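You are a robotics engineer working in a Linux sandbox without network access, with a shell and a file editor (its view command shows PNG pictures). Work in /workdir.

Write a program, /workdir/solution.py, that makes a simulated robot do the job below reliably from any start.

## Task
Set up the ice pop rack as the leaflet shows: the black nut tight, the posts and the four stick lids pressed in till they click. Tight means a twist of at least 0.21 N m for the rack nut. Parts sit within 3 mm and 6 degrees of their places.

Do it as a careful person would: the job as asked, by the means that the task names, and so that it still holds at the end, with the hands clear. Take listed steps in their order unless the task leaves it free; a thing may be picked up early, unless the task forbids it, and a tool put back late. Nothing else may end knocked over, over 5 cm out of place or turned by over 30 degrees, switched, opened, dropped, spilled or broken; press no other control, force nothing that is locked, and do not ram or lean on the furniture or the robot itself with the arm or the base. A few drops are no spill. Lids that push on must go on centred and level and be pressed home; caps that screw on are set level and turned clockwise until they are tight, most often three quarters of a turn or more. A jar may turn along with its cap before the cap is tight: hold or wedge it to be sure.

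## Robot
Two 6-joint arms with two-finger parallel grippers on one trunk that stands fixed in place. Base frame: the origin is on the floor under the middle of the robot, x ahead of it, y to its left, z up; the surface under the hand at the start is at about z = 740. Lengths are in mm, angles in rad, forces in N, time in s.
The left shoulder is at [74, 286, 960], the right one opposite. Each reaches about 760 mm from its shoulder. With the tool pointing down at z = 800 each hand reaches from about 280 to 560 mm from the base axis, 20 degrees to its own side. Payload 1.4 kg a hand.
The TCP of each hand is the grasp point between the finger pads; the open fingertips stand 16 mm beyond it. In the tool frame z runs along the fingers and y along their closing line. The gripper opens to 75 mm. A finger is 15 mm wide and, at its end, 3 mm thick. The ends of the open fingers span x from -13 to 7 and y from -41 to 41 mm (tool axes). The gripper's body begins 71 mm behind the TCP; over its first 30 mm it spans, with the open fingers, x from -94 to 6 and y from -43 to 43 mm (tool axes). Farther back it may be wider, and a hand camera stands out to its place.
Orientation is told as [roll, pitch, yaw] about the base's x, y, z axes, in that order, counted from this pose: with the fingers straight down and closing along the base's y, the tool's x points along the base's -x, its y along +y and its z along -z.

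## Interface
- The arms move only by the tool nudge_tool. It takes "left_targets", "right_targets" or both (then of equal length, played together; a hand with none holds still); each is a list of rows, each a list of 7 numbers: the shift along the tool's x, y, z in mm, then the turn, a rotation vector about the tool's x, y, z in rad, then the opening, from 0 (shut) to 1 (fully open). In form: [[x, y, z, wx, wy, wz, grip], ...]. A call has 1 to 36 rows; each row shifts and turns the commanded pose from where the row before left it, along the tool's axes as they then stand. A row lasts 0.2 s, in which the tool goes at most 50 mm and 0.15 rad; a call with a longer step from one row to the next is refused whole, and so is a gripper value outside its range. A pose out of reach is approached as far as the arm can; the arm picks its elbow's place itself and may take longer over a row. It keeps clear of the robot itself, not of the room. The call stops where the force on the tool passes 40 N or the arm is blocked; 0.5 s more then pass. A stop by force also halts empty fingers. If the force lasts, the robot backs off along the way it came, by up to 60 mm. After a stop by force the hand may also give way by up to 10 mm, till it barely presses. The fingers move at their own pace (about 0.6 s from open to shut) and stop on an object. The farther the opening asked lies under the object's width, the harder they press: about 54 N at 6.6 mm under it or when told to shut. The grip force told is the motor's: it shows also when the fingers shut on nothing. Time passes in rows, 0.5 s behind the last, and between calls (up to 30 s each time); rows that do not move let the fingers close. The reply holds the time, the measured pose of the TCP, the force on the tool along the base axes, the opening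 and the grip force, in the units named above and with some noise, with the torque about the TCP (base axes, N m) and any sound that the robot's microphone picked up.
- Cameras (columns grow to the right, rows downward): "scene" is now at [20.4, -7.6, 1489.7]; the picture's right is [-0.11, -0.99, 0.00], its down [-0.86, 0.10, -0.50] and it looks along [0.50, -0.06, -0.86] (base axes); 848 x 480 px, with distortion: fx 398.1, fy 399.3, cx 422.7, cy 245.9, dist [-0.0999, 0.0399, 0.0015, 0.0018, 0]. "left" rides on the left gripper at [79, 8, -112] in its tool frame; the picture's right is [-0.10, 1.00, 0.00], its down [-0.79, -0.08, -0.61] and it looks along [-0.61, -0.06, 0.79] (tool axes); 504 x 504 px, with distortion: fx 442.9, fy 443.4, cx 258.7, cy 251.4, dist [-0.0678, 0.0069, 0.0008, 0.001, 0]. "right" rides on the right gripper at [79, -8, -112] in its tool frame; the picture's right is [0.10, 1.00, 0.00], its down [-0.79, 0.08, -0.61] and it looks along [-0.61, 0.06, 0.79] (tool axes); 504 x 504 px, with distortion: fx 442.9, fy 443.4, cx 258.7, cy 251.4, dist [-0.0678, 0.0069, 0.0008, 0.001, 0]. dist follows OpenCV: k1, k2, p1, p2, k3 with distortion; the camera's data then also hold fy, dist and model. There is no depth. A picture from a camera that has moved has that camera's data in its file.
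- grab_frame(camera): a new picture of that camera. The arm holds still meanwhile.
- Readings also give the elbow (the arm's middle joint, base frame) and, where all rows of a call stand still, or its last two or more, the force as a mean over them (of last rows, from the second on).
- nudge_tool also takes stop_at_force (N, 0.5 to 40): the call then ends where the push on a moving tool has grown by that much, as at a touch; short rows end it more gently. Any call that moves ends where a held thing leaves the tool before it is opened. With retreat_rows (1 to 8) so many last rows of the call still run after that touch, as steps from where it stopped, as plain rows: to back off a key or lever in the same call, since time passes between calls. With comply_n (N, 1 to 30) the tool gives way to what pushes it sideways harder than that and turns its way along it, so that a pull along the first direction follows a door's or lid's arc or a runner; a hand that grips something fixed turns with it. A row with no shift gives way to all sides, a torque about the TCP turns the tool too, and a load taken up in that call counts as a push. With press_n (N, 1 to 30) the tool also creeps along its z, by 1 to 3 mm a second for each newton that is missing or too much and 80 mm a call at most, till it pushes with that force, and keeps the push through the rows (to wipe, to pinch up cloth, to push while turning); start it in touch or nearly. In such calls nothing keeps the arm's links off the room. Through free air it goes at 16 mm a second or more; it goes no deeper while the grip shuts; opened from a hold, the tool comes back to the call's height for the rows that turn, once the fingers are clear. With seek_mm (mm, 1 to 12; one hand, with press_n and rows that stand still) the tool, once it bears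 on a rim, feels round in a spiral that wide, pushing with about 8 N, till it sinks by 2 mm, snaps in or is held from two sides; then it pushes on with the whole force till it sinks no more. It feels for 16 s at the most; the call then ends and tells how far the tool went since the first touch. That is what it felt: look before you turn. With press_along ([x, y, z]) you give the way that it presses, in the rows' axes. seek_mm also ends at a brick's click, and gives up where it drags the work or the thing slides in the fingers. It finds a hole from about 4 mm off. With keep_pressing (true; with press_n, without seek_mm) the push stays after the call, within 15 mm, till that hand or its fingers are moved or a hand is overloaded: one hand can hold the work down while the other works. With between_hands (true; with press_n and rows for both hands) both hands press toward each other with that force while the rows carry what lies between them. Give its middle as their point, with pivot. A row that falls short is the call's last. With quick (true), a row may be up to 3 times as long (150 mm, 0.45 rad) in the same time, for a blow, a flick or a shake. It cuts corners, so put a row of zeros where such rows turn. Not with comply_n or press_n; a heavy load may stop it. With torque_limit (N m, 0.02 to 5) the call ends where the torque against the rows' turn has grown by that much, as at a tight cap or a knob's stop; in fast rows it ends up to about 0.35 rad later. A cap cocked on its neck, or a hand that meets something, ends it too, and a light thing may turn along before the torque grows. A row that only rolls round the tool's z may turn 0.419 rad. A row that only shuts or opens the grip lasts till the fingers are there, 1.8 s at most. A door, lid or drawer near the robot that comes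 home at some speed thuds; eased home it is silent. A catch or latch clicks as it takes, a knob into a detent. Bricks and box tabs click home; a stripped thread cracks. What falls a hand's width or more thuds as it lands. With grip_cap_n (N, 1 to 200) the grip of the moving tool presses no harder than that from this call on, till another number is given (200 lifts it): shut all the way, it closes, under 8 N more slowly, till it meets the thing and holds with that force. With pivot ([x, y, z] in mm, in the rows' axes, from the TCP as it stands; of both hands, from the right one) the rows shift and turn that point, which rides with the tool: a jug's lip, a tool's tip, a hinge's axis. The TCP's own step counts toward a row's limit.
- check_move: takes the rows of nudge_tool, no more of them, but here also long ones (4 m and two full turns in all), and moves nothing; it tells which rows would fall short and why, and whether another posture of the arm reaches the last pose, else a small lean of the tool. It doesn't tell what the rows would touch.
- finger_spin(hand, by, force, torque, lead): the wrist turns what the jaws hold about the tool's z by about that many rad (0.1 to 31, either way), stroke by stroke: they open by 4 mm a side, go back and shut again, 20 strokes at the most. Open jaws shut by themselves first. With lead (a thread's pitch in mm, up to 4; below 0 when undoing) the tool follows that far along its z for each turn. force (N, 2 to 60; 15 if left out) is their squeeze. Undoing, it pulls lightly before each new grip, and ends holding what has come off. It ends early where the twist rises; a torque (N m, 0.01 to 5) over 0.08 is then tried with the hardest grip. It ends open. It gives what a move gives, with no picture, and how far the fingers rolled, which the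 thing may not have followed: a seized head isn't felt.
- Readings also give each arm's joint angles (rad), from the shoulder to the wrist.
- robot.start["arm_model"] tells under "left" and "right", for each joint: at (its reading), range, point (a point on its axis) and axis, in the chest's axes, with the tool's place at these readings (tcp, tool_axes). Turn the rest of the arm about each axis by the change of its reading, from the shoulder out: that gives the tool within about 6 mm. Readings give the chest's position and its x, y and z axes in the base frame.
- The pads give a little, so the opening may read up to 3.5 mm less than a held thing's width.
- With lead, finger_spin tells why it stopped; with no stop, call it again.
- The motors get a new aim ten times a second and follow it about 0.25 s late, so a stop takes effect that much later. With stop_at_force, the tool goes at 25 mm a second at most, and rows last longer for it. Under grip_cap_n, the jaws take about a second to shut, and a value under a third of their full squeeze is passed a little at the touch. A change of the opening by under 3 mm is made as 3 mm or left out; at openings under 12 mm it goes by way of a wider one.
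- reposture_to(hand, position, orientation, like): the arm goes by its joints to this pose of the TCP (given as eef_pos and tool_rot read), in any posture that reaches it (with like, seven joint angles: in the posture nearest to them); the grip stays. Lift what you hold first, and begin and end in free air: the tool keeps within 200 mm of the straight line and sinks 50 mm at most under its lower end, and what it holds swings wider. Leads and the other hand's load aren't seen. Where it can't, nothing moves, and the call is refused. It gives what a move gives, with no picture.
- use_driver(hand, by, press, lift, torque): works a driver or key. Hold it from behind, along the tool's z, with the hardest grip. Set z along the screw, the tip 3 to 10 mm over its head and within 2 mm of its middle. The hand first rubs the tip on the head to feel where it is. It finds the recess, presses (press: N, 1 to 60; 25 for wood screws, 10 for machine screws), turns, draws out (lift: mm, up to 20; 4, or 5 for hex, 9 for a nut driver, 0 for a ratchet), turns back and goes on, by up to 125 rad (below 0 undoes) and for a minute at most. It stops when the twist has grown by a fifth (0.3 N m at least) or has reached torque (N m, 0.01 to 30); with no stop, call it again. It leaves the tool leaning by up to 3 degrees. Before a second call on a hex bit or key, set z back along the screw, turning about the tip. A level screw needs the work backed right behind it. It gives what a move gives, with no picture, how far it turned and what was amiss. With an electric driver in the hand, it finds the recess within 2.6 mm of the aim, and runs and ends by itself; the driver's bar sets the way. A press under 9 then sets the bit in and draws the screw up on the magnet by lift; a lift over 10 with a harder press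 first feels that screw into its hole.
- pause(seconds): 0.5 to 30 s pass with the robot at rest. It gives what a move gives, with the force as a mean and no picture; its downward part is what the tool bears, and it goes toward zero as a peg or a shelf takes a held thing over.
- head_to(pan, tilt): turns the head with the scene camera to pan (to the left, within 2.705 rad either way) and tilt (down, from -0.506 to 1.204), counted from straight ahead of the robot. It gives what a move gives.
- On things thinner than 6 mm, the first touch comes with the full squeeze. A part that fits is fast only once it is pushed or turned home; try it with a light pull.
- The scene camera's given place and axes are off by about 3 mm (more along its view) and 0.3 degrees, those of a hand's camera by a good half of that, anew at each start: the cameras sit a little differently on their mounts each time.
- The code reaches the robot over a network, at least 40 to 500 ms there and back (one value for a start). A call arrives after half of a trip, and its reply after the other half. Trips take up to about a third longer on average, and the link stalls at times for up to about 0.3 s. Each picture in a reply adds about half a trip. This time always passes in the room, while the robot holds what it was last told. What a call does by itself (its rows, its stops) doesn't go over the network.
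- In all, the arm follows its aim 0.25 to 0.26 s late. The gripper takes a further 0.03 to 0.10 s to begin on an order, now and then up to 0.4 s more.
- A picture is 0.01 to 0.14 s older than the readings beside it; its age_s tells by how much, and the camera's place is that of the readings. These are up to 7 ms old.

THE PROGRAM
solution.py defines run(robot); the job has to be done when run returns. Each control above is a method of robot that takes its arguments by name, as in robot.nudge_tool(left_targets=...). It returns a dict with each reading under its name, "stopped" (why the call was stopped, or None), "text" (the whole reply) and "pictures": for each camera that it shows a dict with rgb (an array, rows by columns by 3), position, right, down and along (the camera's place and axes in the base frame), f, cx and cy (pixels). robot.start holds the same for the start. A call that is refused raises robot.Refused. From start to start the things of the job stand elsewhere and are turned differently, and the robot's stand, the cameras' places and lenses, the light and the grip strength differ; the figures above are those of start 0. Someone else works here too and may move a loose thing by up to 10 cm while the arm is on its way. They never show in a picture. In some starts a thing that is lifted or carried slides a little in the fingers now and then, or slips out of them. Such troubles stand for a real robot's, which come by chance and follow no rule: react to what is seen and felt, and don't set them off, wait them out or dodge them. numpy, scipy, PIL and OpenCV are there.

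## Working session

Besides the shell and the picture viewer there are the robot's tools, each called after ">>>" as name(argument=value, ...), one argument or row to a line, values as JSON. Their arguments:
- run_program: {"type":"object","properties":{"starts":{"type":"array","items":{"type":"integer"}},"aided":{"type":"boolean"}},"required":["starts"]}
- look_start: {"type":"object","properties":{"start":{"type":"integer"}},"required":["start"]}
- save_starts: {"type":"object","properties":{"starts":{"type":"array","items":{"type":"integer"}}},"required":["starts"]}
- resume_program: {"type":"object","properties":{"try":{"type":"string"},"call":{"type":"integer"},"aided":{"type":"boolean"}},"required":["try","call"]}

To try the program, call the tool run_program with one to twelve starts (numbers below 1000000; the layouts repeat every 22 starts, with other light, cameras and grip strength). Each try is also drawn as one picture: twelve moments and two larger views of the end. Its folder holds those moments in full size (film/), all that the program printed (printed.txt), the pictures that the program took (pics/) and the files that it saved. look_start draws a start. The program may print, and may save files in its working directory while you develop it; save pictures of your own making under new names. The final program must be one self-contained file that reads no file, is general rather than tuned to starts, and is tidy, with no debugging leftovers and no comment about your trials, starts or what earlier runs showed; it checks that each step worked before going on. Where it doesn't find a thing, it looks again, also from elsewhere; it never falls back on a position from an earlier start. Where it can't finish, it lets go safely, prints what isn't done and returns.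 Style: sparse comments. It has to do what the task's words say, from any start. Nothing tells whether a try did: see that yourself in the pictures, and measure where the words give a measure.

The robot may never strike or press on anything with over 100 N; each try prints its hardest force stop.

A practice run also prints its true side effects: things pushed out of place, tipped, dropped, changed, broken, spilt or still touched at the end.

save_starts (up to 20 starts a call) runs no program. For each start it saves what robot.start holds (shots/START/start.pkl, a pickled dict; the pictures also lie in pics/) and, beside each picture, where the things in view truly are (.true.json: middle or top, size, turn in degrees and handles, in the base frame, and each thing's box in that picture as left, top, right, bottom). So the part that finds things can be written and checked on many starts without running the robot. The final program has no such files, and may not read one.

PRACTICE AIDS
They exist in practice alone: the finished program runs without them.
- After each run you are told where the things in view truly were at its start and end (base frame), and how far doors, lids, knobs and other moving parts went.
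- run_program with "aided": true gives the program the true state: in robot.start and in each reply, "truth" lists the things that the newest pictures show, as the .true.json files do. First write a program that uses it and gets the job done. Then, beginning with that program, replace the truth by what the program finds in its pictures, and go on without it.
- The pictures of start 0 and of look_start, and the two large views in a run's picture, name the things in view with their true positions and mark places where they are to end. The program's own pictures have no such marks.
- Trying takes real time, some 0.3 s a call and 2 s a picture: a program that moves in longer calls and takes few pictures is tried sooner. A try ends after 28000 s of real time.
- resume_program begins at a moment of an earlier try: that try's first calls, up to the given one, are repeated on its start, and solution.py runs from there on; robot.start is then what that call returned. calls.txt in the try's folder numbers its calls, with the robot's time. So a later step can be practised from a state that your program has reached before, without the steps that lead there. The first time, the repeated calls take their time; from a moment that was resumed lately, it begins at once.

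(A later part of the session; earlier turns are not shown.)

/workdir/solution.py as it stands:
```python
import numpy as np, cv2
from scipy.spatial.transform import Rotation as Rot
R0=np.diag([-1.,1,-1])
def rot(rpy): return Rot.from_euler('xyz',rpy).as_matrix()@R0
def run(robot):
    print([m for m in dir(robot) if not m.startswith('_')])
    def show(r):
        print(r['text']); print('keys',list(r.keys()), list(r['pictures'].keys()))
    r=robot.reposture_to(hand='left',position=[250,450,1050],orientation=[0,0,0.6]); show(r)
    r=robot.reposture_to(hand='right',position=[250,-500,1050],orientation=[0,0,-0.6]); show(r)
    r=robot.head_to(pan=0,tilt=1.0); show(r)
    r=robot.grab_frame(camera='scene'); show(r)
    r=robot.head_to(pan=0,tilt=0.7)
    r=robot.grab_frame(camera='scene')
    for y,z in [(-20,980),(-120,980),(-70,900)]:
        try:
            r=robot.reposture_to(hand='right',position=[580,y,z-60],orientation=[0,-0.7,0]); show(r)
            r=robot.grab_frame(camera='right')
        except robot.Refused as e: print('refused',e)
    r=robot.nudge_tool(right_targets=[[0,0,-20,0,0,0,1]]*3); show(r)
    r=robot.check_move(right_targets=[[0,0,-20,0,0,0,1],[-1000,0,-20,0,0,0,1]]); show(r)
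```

View /workdir/dev/m4.png

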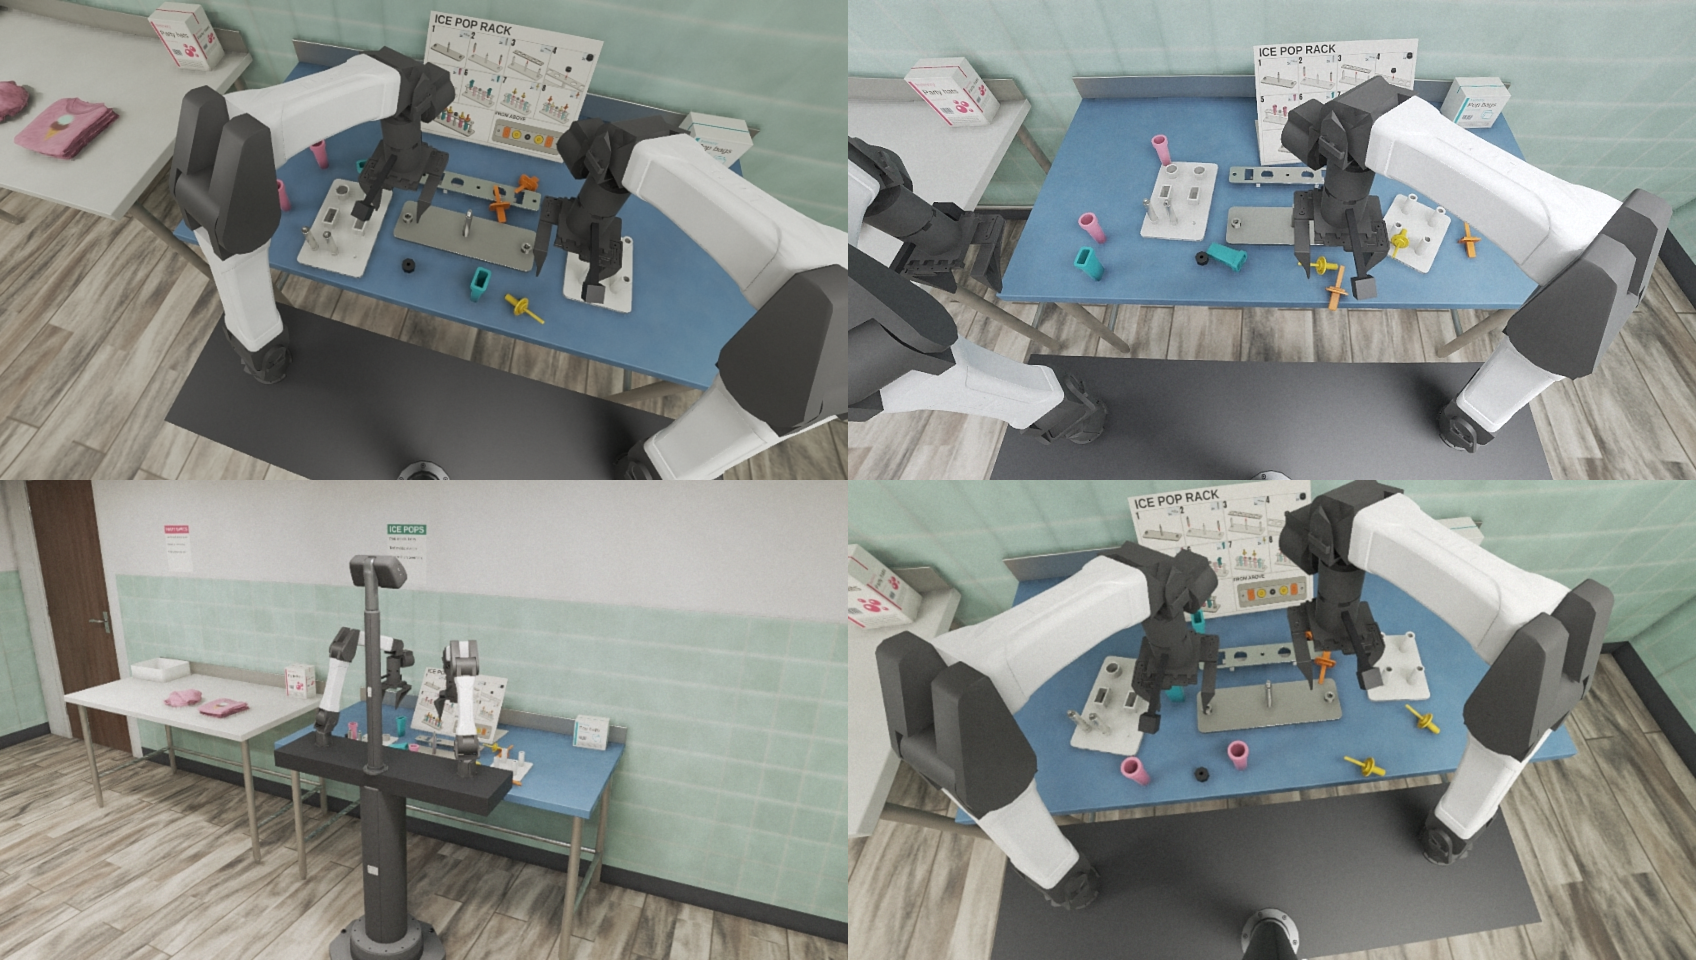

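View /workdir/dev/m8.png

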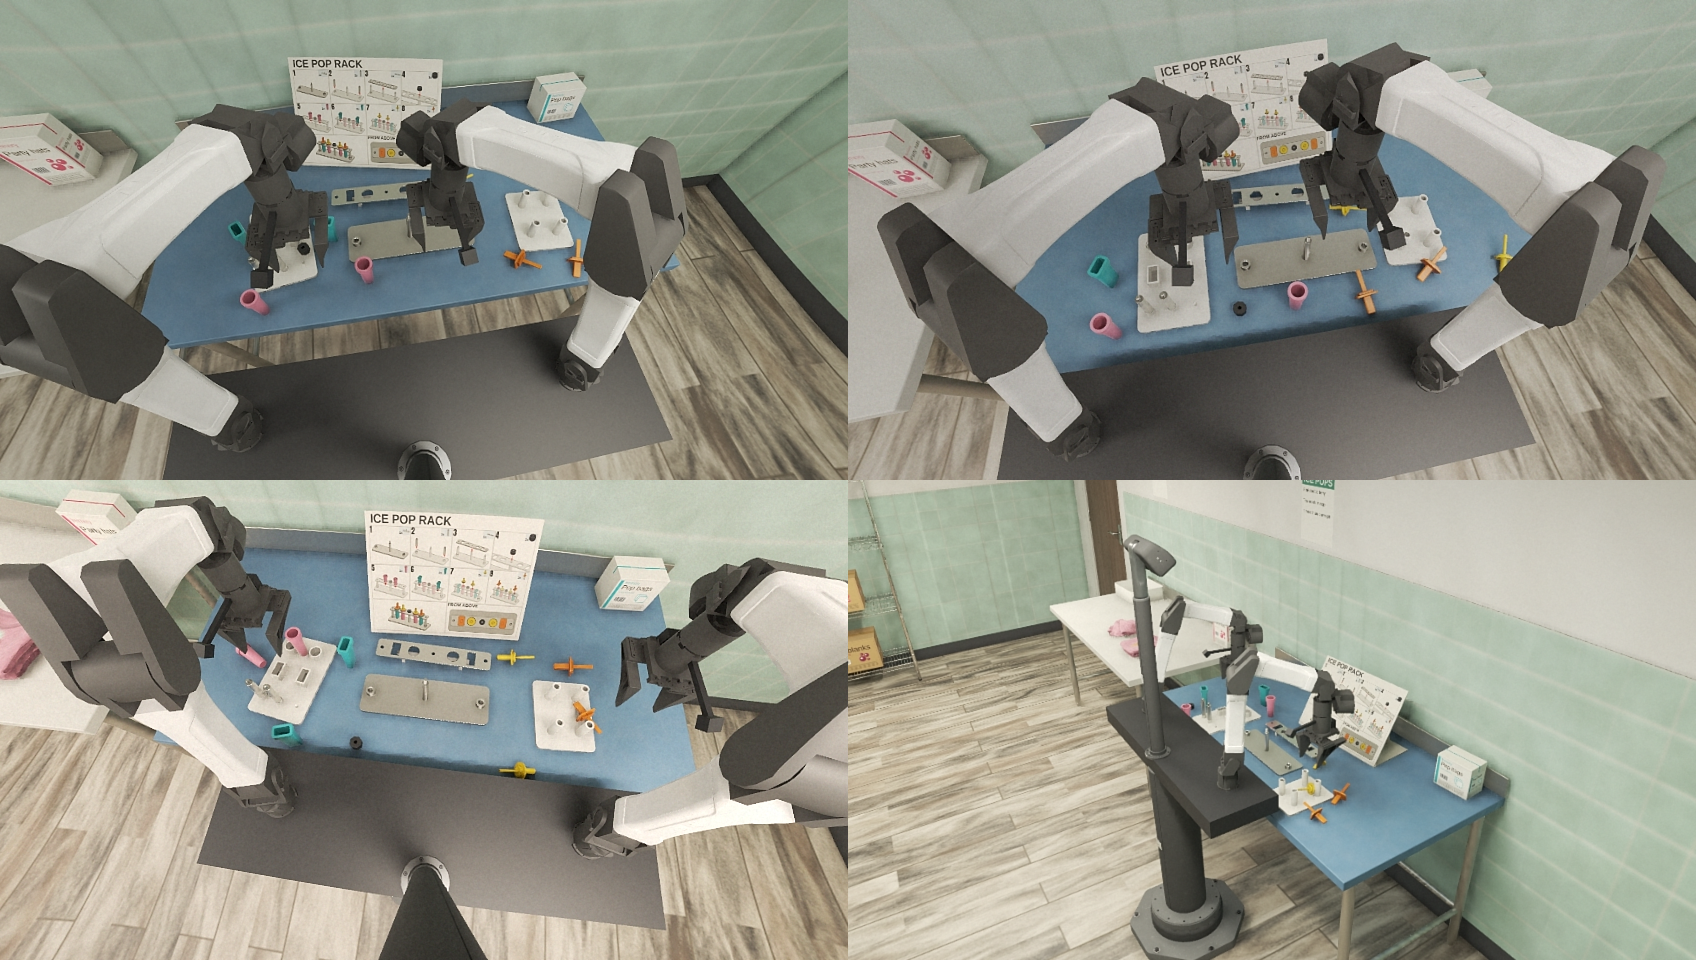

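View /workdir/dev/m12.png

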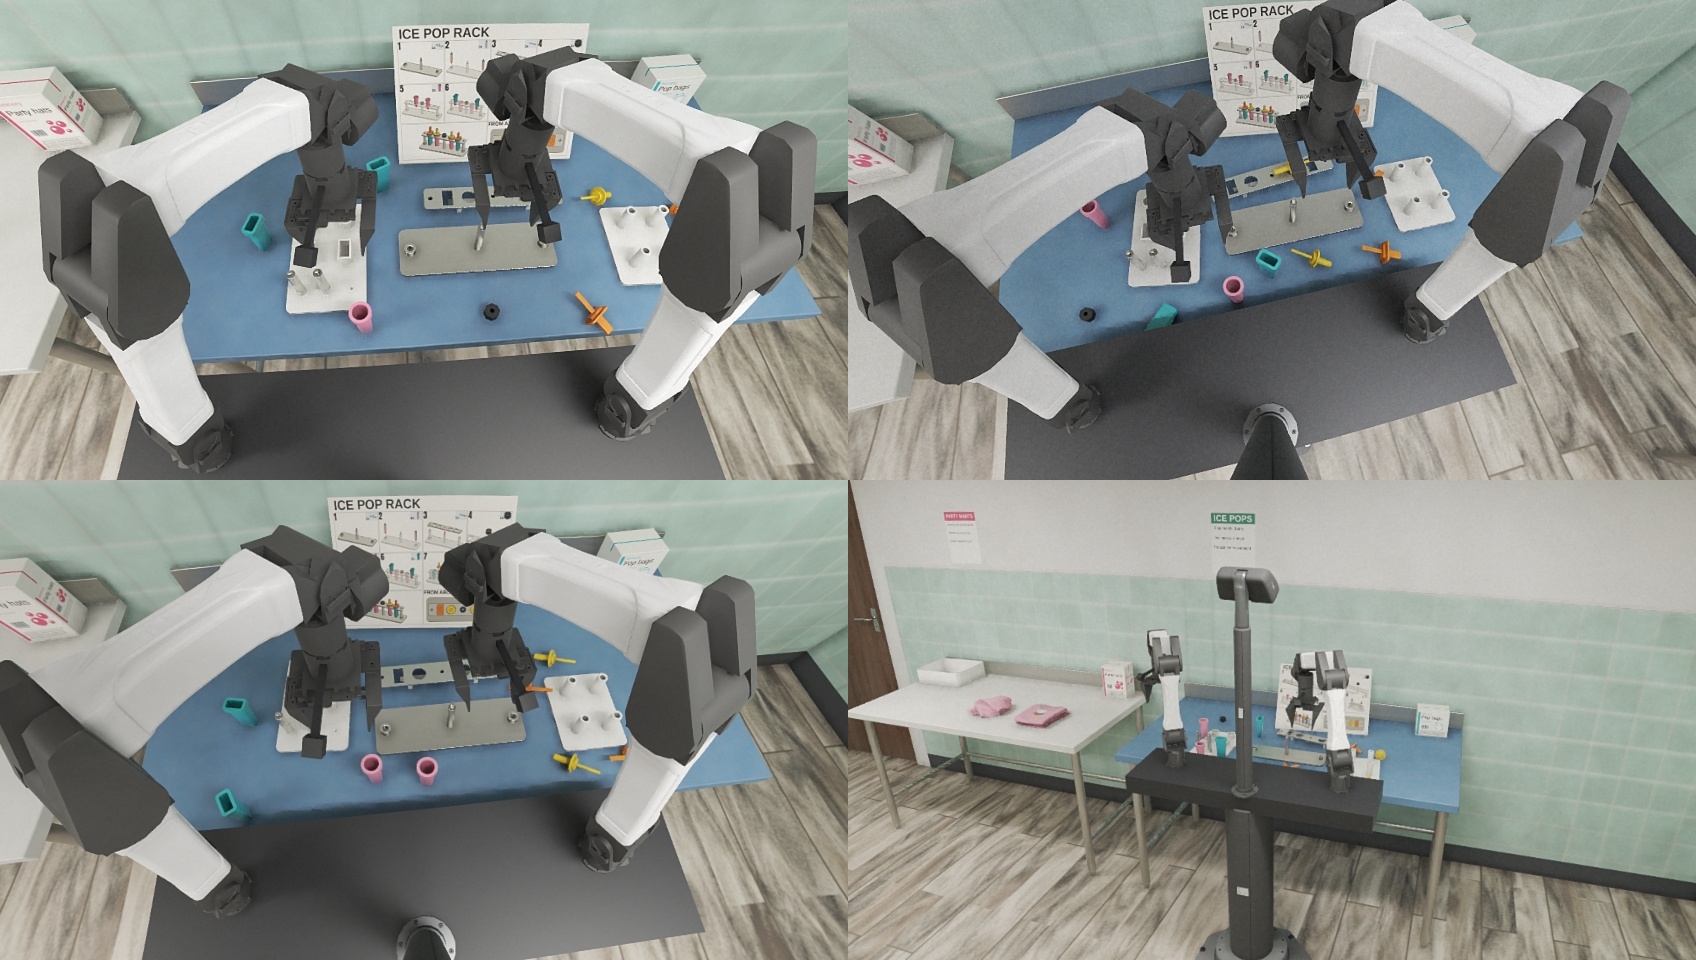

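View /workdir/dev/m16.png

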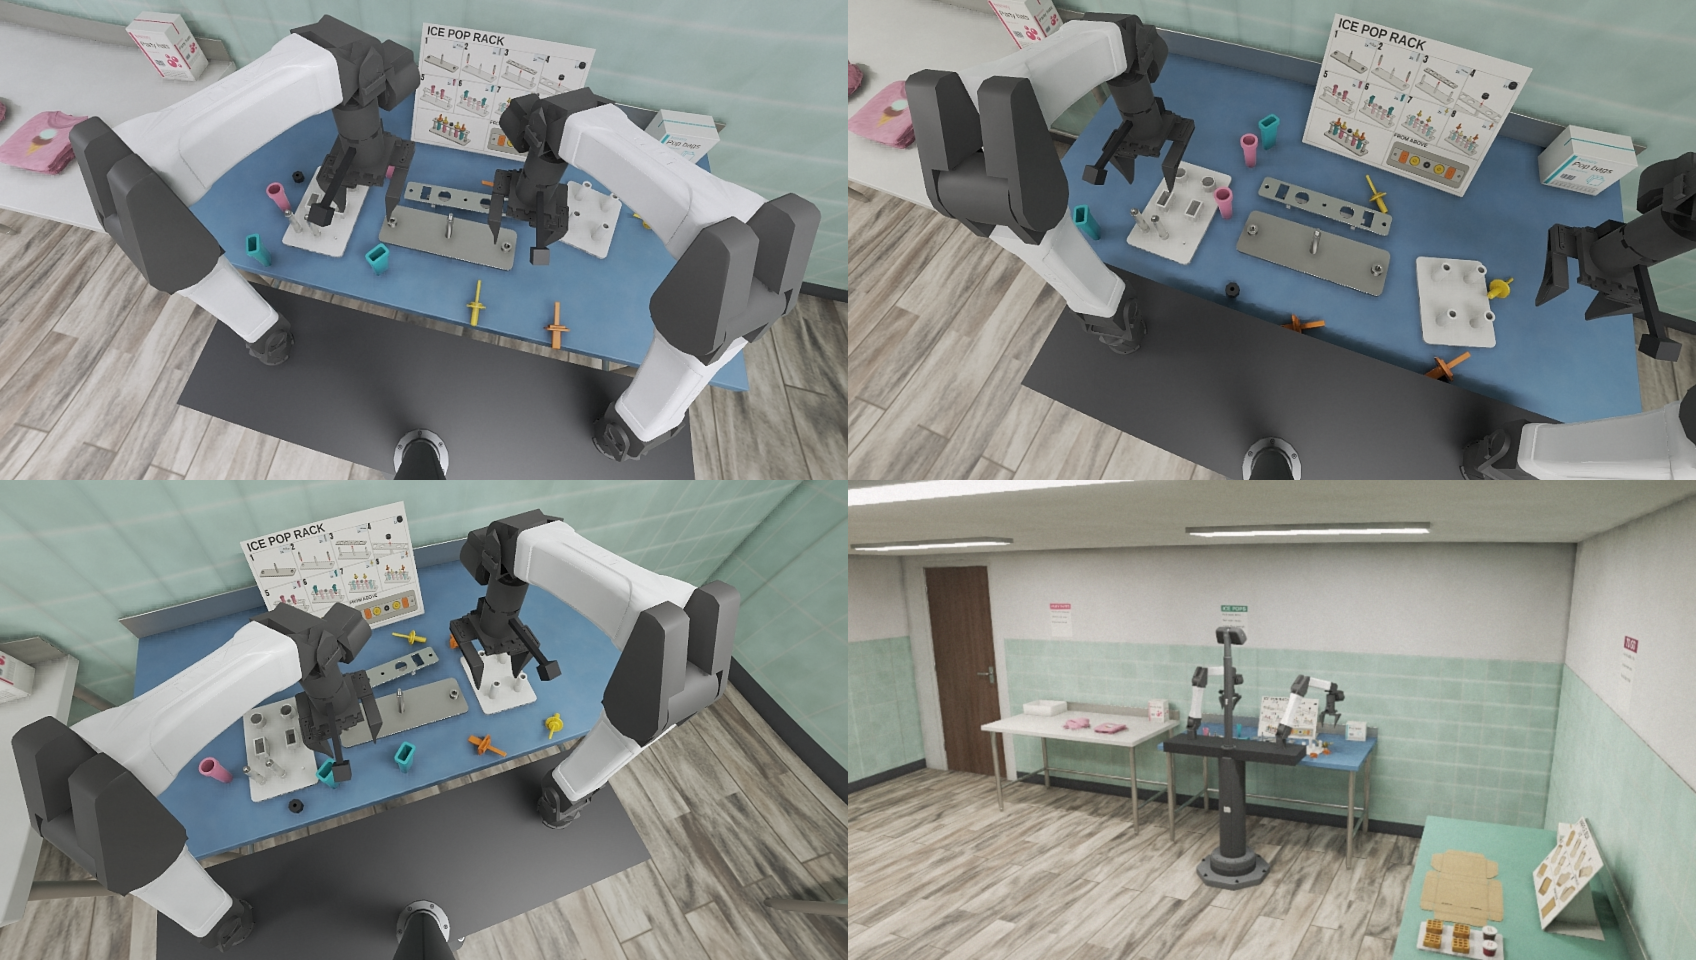

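```bash
cd /workdir
cat > dev/kin.py <<'EOF'
import numpy as np
from scipy.spatial.transform import Rotation as Rot
DOWN=np.diag([-1.,1,-1])
LO=np.array([-2.583,-1.535,0.035,-1.535,0.035,-2.059]); HI=np.array([3.019,2.059,3.054,1.535,3.106,2.059])
SIDE={'left':1.0,'right':-1.0}
def rv(v): return Rot.from_rotvec(np.asarray(v,float)).as_matrix()
def rx(a): c,s=np.cos(a),np.sin(a); return np.array([[1,0,0],[0,c,-s],[0,s,c]])
def ry(a): c,s=np.cos(a),np.sin(a); return np.array([[c,0,s],[0,1,0],[-s,0,c]])
def rz(a): c,s=np.cos(a),np.sin(a); return np.array([[c,-s,0],[s,c,0],[0,0,1]])
def from_rpy(rpy): return Rot.from_euler('xyz',rpy).as_matrix()@DOWN
def to_rpy(R): return Rot.from_matrix(R@DOWN).as_euler('xyz')
def fk(hand,q):
    s=SIDE[hand]
    R=rz(-s*q[0]); p=np.array([60,300*s,960.])+R@[20,0,0]
    R=R@ry(q[1]); p=p+R@[0,0,264]
    R=R@ry(q[2]-np.pi/2); p=p+R@[245,0,60]
    R=R@ry(q[3]-np.pi/2); p=p+R@[0,0,-74]
    R=R@rx(s*(q[4]-np.pi/2))@rz(s*q[5])
    return p+R@[-44,0,-166.3],R@DOWN
def ik(hand,p,R):
    s=SIDE[hand]
    w=p+R@[-44,0,-166.3]-[60,300*s,960]
    az=np.arctan2(w[1],w[0])
    M=rz(-az)@R@DOWN
    b=np.arcsin(np.clip(-M[1,2],-1,1)); a=np.arctan2(M[0,2],M[2,2]); c=np.arctan2(M[1,0],M[1,1])
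    x=np.hypot(w[0],w[1])-20+74*np.sin(a); z=w[2]+74*np.cos(a)
    l1,l2=264,np.hypot(245,60); d=np.hypot(x,z)
    ce=(d*d-l1*l1-l2*l2)/(2*l1*l2)
    if abs(ce)>1: return None
    e=np.arccos(ce)
    q2=np.arctan2(x,z)-np.arctan2(l2*np.sin(e),l1+l2*ce)
    q3=e+np.arctan2(60,245)
    return np.array([-s*az,q2,q3,a+np.pi-q2-q3,np.pi/2+s*b,s*c])
def margin(q):
    return -1 if q is None else min((q-LO).min(),(HI-q).min())
if __name__=='__main__':
    import pickle
    np.set_printoptions(precision=3,suppress=True,linewidth=150)
    for s in range(4):
        d=pickle.load(open(f'/workdir/shots/{s}/start.pkl','rb'))
        for h in SIDE:
            q=np.delete(d[h+'_joint angles'],2); p,R=fk(h,q)
            print(p-d[h+'_eef_pos'],to_rpy(R)-d[h+'_tool_rot'],ik(h,p,R)-q)
    rng=np.random.default_rng(0)
    for i in range(5):
        q=rng.uniform([-1,-.5,.5,-1.5,.3,-2],[1,1.2,2.5,1.5,2.8,2]); print(ik('left',*fk('left',q))-q,ik('right',*fk('right',q))-q)
    for z in [760,850,900,950,1000]:
      for pitch in [0,-.3,-.6,-.9,-1.2,-1.57,.3,.6,.9]:
        ok=[x for x in range(0,900,10) if margin(ik('left',np.array([60.+x,300,z]),from_rpy([0,pitch,0])))>0.03]
        print(z,pitch,(min(ok),max(ok)) if ok else None)
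EOF
python3 dev/kin.py
```

```text
[ 0.189 -0.139  0.349] [-0.001 -0.002 -0.001] [-0.  0. -0.  0.  0.  0.]
[ 0.071 -0.163 -0.067] [-0.    -0.002  0.   ] [-0.  0. -0.  0.  0. -0.]
[ 0.492  0.021 -0.052] [-0.001 -0.003 -0.001] [ 0. -0.  0. -0.  0.  0.]
[ 0.268 -0.326 -0.241] [-0.001  0.    -0.   ] [0. 0. 0. 0. 0. 0.]
[ 0.189  0.084 -0.059] [ 0.001 -0.     0.002] [ 0. -0.  0.  0.  0.  0.]
[ 0.209 -0.209  0.154] [ 0.001 -0.001  0.   ] [ 0.  0.  0.  0.  0. -0.]
[ 0.347  0.207 -0.069] [0.001 0.    0.001] [-0. -0.  0. -0.  0. -0.]
[ 0.019  0.063 -0.56 ] [ 0.     0.002 -0.001] [ 0. -0.  0. -0.  0.  0.]
[ 0.    -0.     0.     6.283 -0.    -0.   ] [ 0.    -0.     0.     6.283 -0.    -0.   ]
[-0.  0.  0. -0.  0.  0.] [-0.  0.  0. -0.  0.  0.]
[-0. -0.  0.  0.  0.  0.] [-0. -0.  0.  0.  0.  0.]
[ 0.     0.    -0.     6.283  0.     0.   ] [ 0.     0.    -0.     6.283  0.     0.   ]
[ 0.  0.  0. -0.  0.  0.] [ 0.  0.  0. -0.  0.  0.]
760 0 (60, 490)
760 -0.3 (140, 560)
760 -0.6 (210, 630)
760 -0.9 (280, 690)
760 -1.2 (410, 730)
760 -1.57 (590, 750)
760 0.3 (0, 410)
760 0.6 (0, 330)
760 0.9 (0, 240)
850 0 (0, 470)
850 -0.3 (10, 540)
850 -0.6 (90, 620)
850 -0.9 (240, 690)
850 -1.2 (320, 740)
850 -1.57 (540, 770)
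850 0.3 (0, 380)
850 0.6 (0, 280)
850 0.9 (0, 190)
900 0 (0, 450)
900 -0.3 (20, 530)
900 -0.6 (70, 600)
900 -0.9 (150, 680)
900 -1.2 (300, 730)
900 -1.57 (480, 770)
900 0.3 (0, 340)
900 0.6 (0, 220)
900 0.9 (0, 130)
950 0 (40, 410)
950 -0.3 (40, 500)
950 -0.6 (60, 580)
950 -0.9 (120, 660)
950 -1.2 (200, 730)
950 -1.57 (350, 770)
950 0.3 (50, 270)
950 0.6 None
950 0.9 None
1000 0 (110, 340)
1000 -0.3 (70, 470)
1000 -0.6 (60, 560)
1000 -0.9 (110, 640)
1000 -1.2 (170, 710)
1000 -1.57 (300, 760)
1000 0.3 None
1000 0.6 None
1000 0.9 None
```

```bash
cd /workdir; sed -i 's|a+np.pi-q2-q3,|(a+2*np.pi-q2-q3)%(2*np.pi)-np.pi,|' dev/kin.py
cat > dev/exp1.py <<'EOF'
def run(robot):
    def show(r):
        print(r['text']); print('keys',list(r.keys()), list(r['pictures'].keys()))
    r=robot.reposture_to(hand='left',position=[250,450,980],orientation=[0,0,0.6]); show(r)
    r=robot.reposture_to(hand='right',position=[250,-500,980],orientation=[0,0,-0.6]); show(r)
    r=robot.head_to(pan=0,tilt=1.0); show(r)
    r=robot.grab_frame(camera='scene'); show(r)
    r=robot.head_to(pan=-0.1,tilt=0.7)
    r=robot.grab_frame(camera='scene')
    for x,y,z in [(560,-100,940),(640,-20,980),(640,-200,980),(600,-20,900),(600,-200,900)]:
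        try:
            r=robot.reposture_to(hand='right',position=[x,y,z],orientation=[0,-0.7,0]); show(r)
            r=robot.grab_frame(camera='right')
        except robot.Refused as e: print('refused',e)
    for i in range(3):
        r=robot.nudge_tool(right_targets=[[0,0,-20,0,0,0,1]]*3); show(r)
    for i in range(3):
        r=robot.nudge_tool(right_targets=[[0,0,0,0,0,0,1]]*3); print(r['right_eef_pos'],r['right_tool_rot'])
    for i in range(8):
        r=robot.nudge_tool(right_targets=[[0,1,0,0,0,0,1]]); print(r['time'],r['right_eef_pos'],r['right_tool_rot'])
    for i in range(8):
        r=robot.nudge_tool(right_targets=[[0,-1,0,0,0,0,1]]); print(r['time'],r['right_eef_pos'],r['right_tool_rot'])
    r=robot.check_move(right_targets=[[0,0,-20,0,0,0,1],[-1000,0,-20,0,0,0,1]]); show(r)
EOF
sed '/^if __name__/,$d' dev/kin.py > solution.py; cat dev/exp1.py >> solution.py
```

```text
(no output)
```

>>> run_program(
  starts=[0],
)

```text
start 0: the program ran to its end; ended at 33 s after 38 calls; force stops 0; side effects: none; picture: runs/004_start0/film.png
truly, at the start (base frame, mm): mold plate middle [564.0, -135.0, 756.0], turned -105.0 degrees; round pop mold middle [316.0, 114.0, 784.0], turned -27.0 degrees; round pop mold middle [506.0, 364.0, 784.0], turned -160.0 degrees; flat pop mold middle [623.0, 93.0, 784.0], turned -115.0 degrees; rack post middle [345.0, 265.0, 793.0], turned -90.0 degrees; rack post middle [345.0, 215.0, 793.0], turned -90.0 degrees; rack nut middle [300.0, -69.0, 751.0], turned -73.0 degrees; round stick lid middle [514.0, -555.0, 763.0], turned -112.0 degrees; flat stick lid middle [403.0, -340.0, 766.0], turned 90.0 degrees; flat stick lid middle [268.0, -371.0, 758.0], turned 10.0 degrees; rack base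 middle [420.0, -100.0, 793.0], turned -90.0 degrees; mold board middle [425.0, 215.0, 755.0], turned -90.0 degrees; plate rest middle [564.0, -135.0, 747.0], turned -105.0 degrees; lid board middle [425.0, -415.0, 773.0], turned -90.0 degrees
truly, at the end (base frame, mm): mold plate middle [564.0, -135.0, 756.0], turned -105.0 degrees; round pop mold middle [316.0, 114.0, 784.0], turned -27.0 degrees; round pop mold middle [506.0, 364.0, 784.0], turned -160.0 degrees; flat pop mold middle [623.0, 93.0, 784.0], turned -115.0 degrees; flat pop mold middle [673.0, 179.0, 784.0], turned -74.0 degrees; rack post middle [345.0, 265.0, 793.0], turned -90.0 degrees; rack post middle [345.0, 215.0, 793.0], turned -90.0 degrees; rack nut middle [300.0, -69.0, 751.0], turned -73.0 degrees; round stick lid middle [596.0, -332.0, 763.0], turned 20.0 degrees; round stick lid middle [514.0, -555.0, 763.0], turned -112.0 degrees; flat stick lid middle [403.0, -340.0, 766.0], turned 90.0 degrees; flat stick lid middle [268.0, -371.0, 758.0], turned 10.0 degrees; plate rest middle [564.0, -135.0, 747.0], turned -105.0 degrees; rack base middle [420.0, -100.0, 793.0], turned -90.0 degrees; mold board middle [425.0, 215.0, 755.0], turned -90.0 degrees; lid board middle [425.0, -415.0, 773.0], turned -90.0 degrees
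ol's z of", 'chest position', 'chest axes', 'head pan, tilt', 'pictures'] []
time: 15.8
left_eef_pos: [249.8, 450.8, 979.8]
left_tool_rot: [0.003, 0.0, 0.598]
left_ft_force: [0.2, 0.1, 0.9]
left_torque: [-0.03, -0.01, -0.03]
left_grip_width: 75.0
left_grasp_force: 0.1
left_joint angles: [-0.658, 0.054, 0.0, 1.772, 1.318, 1.574, -0.061]
left_elbow: [86.9, 320.9, 1224.0]
right_eef_pos: [485.6, -200.6, 1034.9]
right_tool_rot: [0.004, -0.698, 0.0]
right_ft_force: [0.2, 0.3, -0.6]
right_torque: [0.01, -0.01, 0.0]
right_grip_width: 75.0
right_grasp_force: 0.0
right_joint angles: [0.274, 0.187, 0.0, 1.511, 0.763, 1.742, 0.211]
right_elbow: [125.7, -281.0, 1219.1]
right joints allow a turn about the tool's z of: [1.92, -2.269]
chest position: [-0.1, -0.1, 960.1]
chest axes: [[1.0, 0.0, 0.0], [0.0, 1.0, 0.0], [0.0, 0.0, 1.0]]
head pan, tilt: [-0.099, 0.702]
keys ['stopped', 'text', 'time', 'left_eef_pos', 'left_tool_rot', 'left_ft_force', 'left_torque', 'left_grip_width', 'left_grasp_force', 'left_joint angles', 'left_elbow', 'right_eef_pos', 'right_tool_rot', 'right_ft_force', 'right_torque', 'right_grip_width', 'right_grasp_force', 'right_joint angles', 'right_elbow', "right joints allow a turn about the tool's z of", 'chest position', 'chest axes', 'head pan, tilt', 'pictures'] []
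[485.6, -200.5, 1034.9] [0.004, -0.698, 0.0]
[485.6, -200.5, 1035.0] [0.004, -0.698, 0.0]
[485.7, -200.5, 1035.0] [0.004, -0.7, 0.0]
20.3 [484.9, -198.9, 1035.5] [0.004, -0.698, 0.0]
21.1 [484.5, -198.0, 1035.9] [0.005, -0.698, 0.0]
22.0 [485.1, -197.2, 1037.9] [0.005, -0.701, 0.0]
22.8 [484.8, -195.8, 1038.0] [0.005, -0.701, -0.002]
23.6 [484.2, -194.6, 1038.3] [0.005, -0.701, -0.002]
24.4 [483.9, -193.2, 1038.4] [0.005, -0.701, -0.002]
25.2 [484.4, -191.9, 1039.1] [0.005, -0.701, -0.002]
26.1 [484.1, -191.9, 1038.1] [0.005, -0.7, 0.0]
26.9 [484.2, -192.6, 1037.6] [0.004, -0.7, -0.002]
27.7 [484.1, -193.2, 1037.7] [0.003, -0.7, -0.003]
28.5 [484.3, -193.7, 1037.9] [0.005, -0.7, -0.003]
29.3 [483.9, -194.7, 1036.2] [0.003, -0.696, -0.005]
30.1 [484.5, -196.0, 1036.9] [0.004, -0.698, -0.006]
31.0 [484.5, -197.1, 1037.3] [0.003, -0.698, -0.007]
31.8 [484.6, -198.2, 1036.8] [0.003, -0.698, -0.007]
32.6 [484.8, -199.1, 1037.4] [0.003, -0.698, -0.007]
right hand would fall short: row 2 (row 2: the arm can't take that pose from this posture; short by 899.0 mm and 0.0 rad; no clear posture reaches the last pose from here)
keys ['stopped', 'text', 'right hand would fall short', 'pictures'] []
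```

```bash
cd /workdir; ls runs/004_start0 runs/004_start0/pics runs/004_start0/film; cat runs/004_start0/calls.txt | cut -c1-200; grep -v '^keys' runs/004_start0/printed.txt | grep -E 'time|right_eef|right_tool|refused|right_ft' | head -80
python3 - <<'EOF'
import cv2,numpy as np,glob
fs=sorted(glob.glob('/workdir/runs/004_start0/pics/*right.png'))
print(fs)
ims=[cv2.imread(f)[::-1,::-1] for f in fs]
while len(ims)%3: ims.append(ims[0]*0)
cv2.imwrite('/workdir/dev/a.png',np.vstack([np.hstack(ims[k:k+3]) for k in range(0,len(ims),3)]))
EOF
```

```text
runs/004_start0:
calls.txt
film
film.png
pics
printed.txt
solution.py

runs/004_start0/film:
00_0s.png
01_5s.png
02_5s.png
03_6s.png
04_12s.png
05_12s.png
06_17s.png
07_17s.png
08_23s.png
09_29s.png
10_29s.png
11_33s.png

runs/004_start0/pics:
000_left.json
000_left.png
000_right.json
000_right.png
000_scene.json
000_scene.png
004_scene.json
004_scene.png
006_scene.json
006_scene.png
008_right.json
008_right.png
011_right.json
011_right.png
013_right.json
013_right.png
016_right.json
016_right.png
1 1.8 s reposture_to
2 3.4 s reposture_to
3 4.6 s head_to
4 4.7 s grab_frame
5 6.1 s head_to
6 6.2 s grab_frame
7 7.8 s reposture_to
8 8.0 s grab_frame
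9 9.3 s reposture_to
10 9.4 s grab_frame
11 10.5 s reposture_to
12 10.7 s grab_frame
13 12.0 s reposture_to
14 12.1 s grab_frame
15 13.4 s nudge_tool
16 14.6 s nudge_tool
17 15.8 s nudge_tool
18 17.0 s nudge_tool
19 18.2 s nudge_tool
20 19.5 s nudge_tool
21 20.3 s nudge_tool
22 21.1 s nudge_tool
23 22.0 s nudge_tool
24 22.8 s nudge_tool
25 23.6 s nudge_tool
26 24.4 s nudge_tool
27 25.2 s nudge_tool
28 26.1 s nudge_tool
29 26.9 s nudge_tool
30 27.7 s nudge_tool
31 28.5 s nudge_tool
32 29.3 s nudge_tool
33 30.1 s nudge_tool
34 31.0 s nudge_tool
35 31.8 s nudge_tool
36 32.6 s nudge_tool
37 32.7 s check_move
time: 1.8
right_eef_pos: [290.9, -163.6, 980.5]
right_tool_rot: [0.002, 0.002, 0.002]
right_ft_force: [0.5, 0.0, 0.2]
time: 3.4
right_eef_pos: [250.5, -500.5, 980.6]
right_tool_rot: [-0.002, -0.003, -0.604]
right_ft_force: [1.3, -0.5, 0.2]
time: 4.6
right_eef_pos: [250.3, -500.6, 980.5]
right_tool_rot: [-0.002, -0.003, -0.604]
right_ft_force: [0.6, -0.3, 0.7]
time: 7.8
right_eef_pos: [560.3, -100.3, 940.8]
right_tool_rot: [0.002, -0.698, -0.002]
right_ft_force: [2.1, 1.1, 0.8]
refused it found no way there; nothing moved
time: 9.3
right_eef_pos: [639.7, -200.1, 983.0]
right_tool_rot: [0.004, -0.703, -0.007]
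right_ft_force: [-0.8, -0.1, 0.8]
time: 10.5
right_eef_pos: [600.5, -20.4, 901.8]
right_tool_rot: [0.005, -0.703, -0.004]
right_ft_force: [-3.2, -1.9, 1.0]
time: 12.0
right_eef_pos: [600.4, -200.4, 899.4]
right_tool_rot: [0.003, -0.698, -0.003]
right_ft_force: [2.8, 1.3, 0.5]
time: 13.4
right_eef_pos: [562.0, -201.8, 942.9]
right_tool_rot: [0.005, -0.702, 0.0]
right_ft_force: [2.2, 1.0, 0.0]
time: 14.6
right_eef_pos: [522.7, -199.4, 991.1]
right_tool_rot: [0.005, -0.702, -0.002]
right_ft_force: [1.2, -0.5, 0.4]
time: 15.8
right_eef_pos: [485.6, -200.6, 1034.9]
right_tool_rot: [0.004, -0.698, 0.0]
right_ft_force: [0.2, 0.3, -0.6]
['/workdir/runs/004_start0/pics/000_right.png', '/workdir/runs/004_start0/pics/008_right.png', '/workdir/runs/004_start0/pics/011_right.png', '/workdir/runs/004_start0/pics/013_right.png', '/workdir/runs/004_start0/pics/016_right.png']
```

View /workdir/dev/a.png

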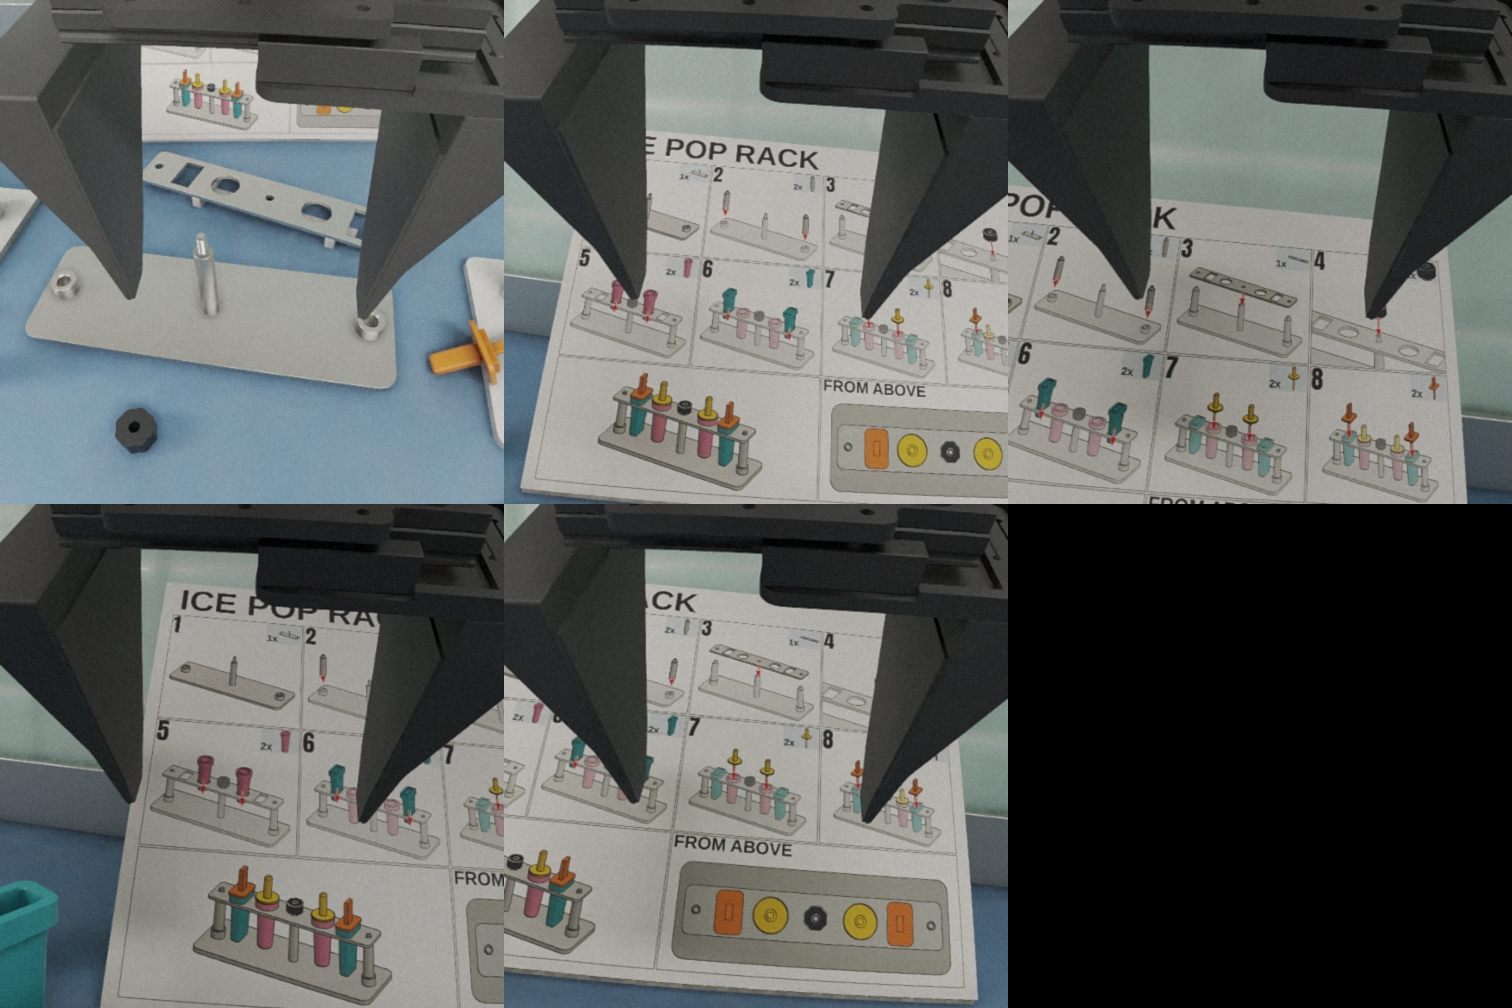

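```bash
cd /workdir
cat > dev/exp2.py <<'EOF'
import json
def run(robot):
    log=[]
    def go(h,p,rpy,tag):
        q=ik(h,np.array(p,float),from_rpy(rpy))
        if margin(q)<0.03: print('skip',tag,p,rpy); return
        try: r=robot.reposture_to(hand=h,position=list(map(float,p)),orientation=list(map(float,rpy)))
        except robot.Refused as e: print('refused',tag,e); return
        return r
    def shot(h,tag):
        r=robot.grab_frame(camera=h); pic=r['pictures'][h]
        if not log: print(r.keys())
        r2=robot.pause(seconds=0.5) if h+'_joint angles' not in r else r
        log.append(dict(tag=tag,hand=h,q=r2[h+'_joint angles'],p=r2[h+'_eef_pos'],rpy=r2[h+'_tool_rot'],f=r2[h+'_ft_force'],pic=pic,truth=r.get('truth')))
    def view(h,obj,z,yaws,tag,back=25,pitch=0):
        for yaw in yaws:
            d=rz(yaw)@[1,0,0]
            p=np.array([obj[0],obj[1],z])+d*back
            if go(h,p,[0,pitch,yaw],tag): shot(h,tag)
    go('left',[250,450,980],[0,0,0.6],'park')
    view('right',(420,-100),890,[0,0.8,1.6,-0.8],'base',back=0)
    view('right',(420,-240),885,[0,1.2,-1.2],'socket',back=-10)
    view('right',(500,-135),890,[0,0.8],'plate',back=0)
    view('right',(564,-135),890,[0.3],'plate',back=0,pitch=-0.25)
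    go('right',[300,-69,900],[0,0,0],'')
    view('right',(300,-69),800,[0,1.2],'nut',back=20)
    go('right',[300,-69,900],[0,0,0],'')
    go('right',[268,-371,900],[0,0,0],'')
    view('right',(268,-371),830,[0,1.4,-1.4],'flatlid',back=10)
    go('right',[268,-371,900],[0,0,0],'')
    view('right',(425,-415),880,[0,1.2,-1.2],'lidboard',back=0)
    view('right',(514,-555),850,[0,-1.2,1.2],'roundlid',back=-10,pitch=-0.1)
    go('right',[250,-500,980],[0,0,-0.6],'park')
    view('left',(420,-100),900,[0,-0.8,-1.6],'base',back=-30)
    view('left',(316,114),880,[0,-1.2,-2],'roundmold',back=0)
    view('left',(345,240),890,[0,-1.2,1.2],'posts',back=0)
    view('left',(450,215),890,[0,-1.2,1.2],'moldboard',back=0)
    view('left',(623,93),880,[0,-0.8],'flatmold',back=0,pitch=-0.5)
    import pickle; pickle.dump(log,open('log.pkl','wb'))
EOF
sed '/^if __name__/,$d' dev/kin.py > solution.py; cat dev/exp2.py >> solution.py
```

```text
(no output)
```

>>> run_program(
  starts=[0],
  aided=true,
)

```text
start 0: the program ran to its end; ended at 70 s after 78 calls; force stops 0; side effects: none; picture: runs/005_start0/film.png
truly, at the start (base frame, mm): mold plate middle [564.0, -135.0, 756.0], turned -105.0 degrees; round pop mold middle [316.0, 114.0, 784.0], turned -27.0 degrees; round pop mold middle [506.0, 364.0, 784.0], turned -160.0 degrees; flat pop mold middle [623.0, 93.0, 784.0], turned -115.0 degrees; rack post middle [345.0, 265.0, 793.0], turned -90.0 degrees; rack post middle [345.0, 215.0, 793.0], turned -90.0 degrees; rack nut middle [300.0, -69.0, 751.0], turned -73.0 degrees; round stick lid middle [514.0, -555.0, 763.0], turned -112.0 degrees; flat stick lid middle [403.0, -340.0, 766.0], turned 90.0 degrees; flat stick lid middle [268.0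, -371.0, 758.0], turned 10.0 degrees; rack base middle [420.0, -100.0, 793.0], turned -90.0 degrees; mold board middle [425.0, 215.0, 755.0], turned -90.0 degrees; plate rest middle [564.0, -135.0, 747.0], turned -105.0 degrees; lid board middle [425.0, -415.0, 773.0], turned -90.0 degrees
truly, at the end (base frame, mm): mold plate middle [564.0, -135.0, 756.0], turned -105.0 degrees; round pop mold middle [316.0, 114.0, 784.0], turned -27.0 degrees; round pop mold middle [506.0, 364.0, 784.0], turned -160.0 degrees; flat pop mold middle [623.0, 93.0, 784.0], turned -115.0 degrees; flat pop mold middle [673.0, 179.0, 784.0], turned -74.0 degrees; rack post middle [345.0, 265.0, 793.0], turned -90.0 degrees; rack post middle [345.0, 215.0, 793.0], turned -90.0 degrees; rack nut middle [300.0, -69.0, 751.0], turned -73.0 degrees; round stick lid middle [596.0, -332.0, 763.0], turned 20.0 degrees; round stick lid middle [514.0, -555.0, 763.0], turned -112.0 degrees; flat stick lid middle [403.0, -340.0, 766.0], turned 90.0 degrees; flat stick lid middle [268.0, -371.0, 758.0], turned 10.0 degrees; mold board middle [425.0, 215.0, 755.0], turned -90.0 degrees; lid board middle [425.0, -415.0, 773.0], turned -90.0 degrees; rack base middle [420.0, -100.0, 793.0], turned -90.0 degrees; plate rest middle [564.0, -135.0, 747.0], turned -105.0 degrees
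dict_keys(['stopped', 'text', 'taken', 'truth', 'pictures'])
skip plate [ 500. -135.  890.] [0, 0, 0]
skip plate [ 500. -135.  890.] [0, 0, 0.8]
skip plate [ 564. -135.  890.] [0, -0.25, 0.3]
skip roundlid [ 504. -555.  850.] [0, -0.1, 0]
skip roundlid [ 510.37642246 -545.67960914  850.        ] [0, -0.1, -1.2]
skip roundlid [ 510.37642246 -564.32039086  850.        ] [0, -0.1, 1.2]
skip base [ 390. -100.  900.] [0, 0, 0]
skip base [399.09879872 -78.47931727 900.        ] [0, 0, -0.8]
skip base [420.87598567 -70.01279191 900.        ] [0, 0, -1.6]
skip flatmold [623.  93. 880.] [0, -0.5, 0]
skip flatmold [623.  93. 880.] [0, -0.5, -0.8]
```

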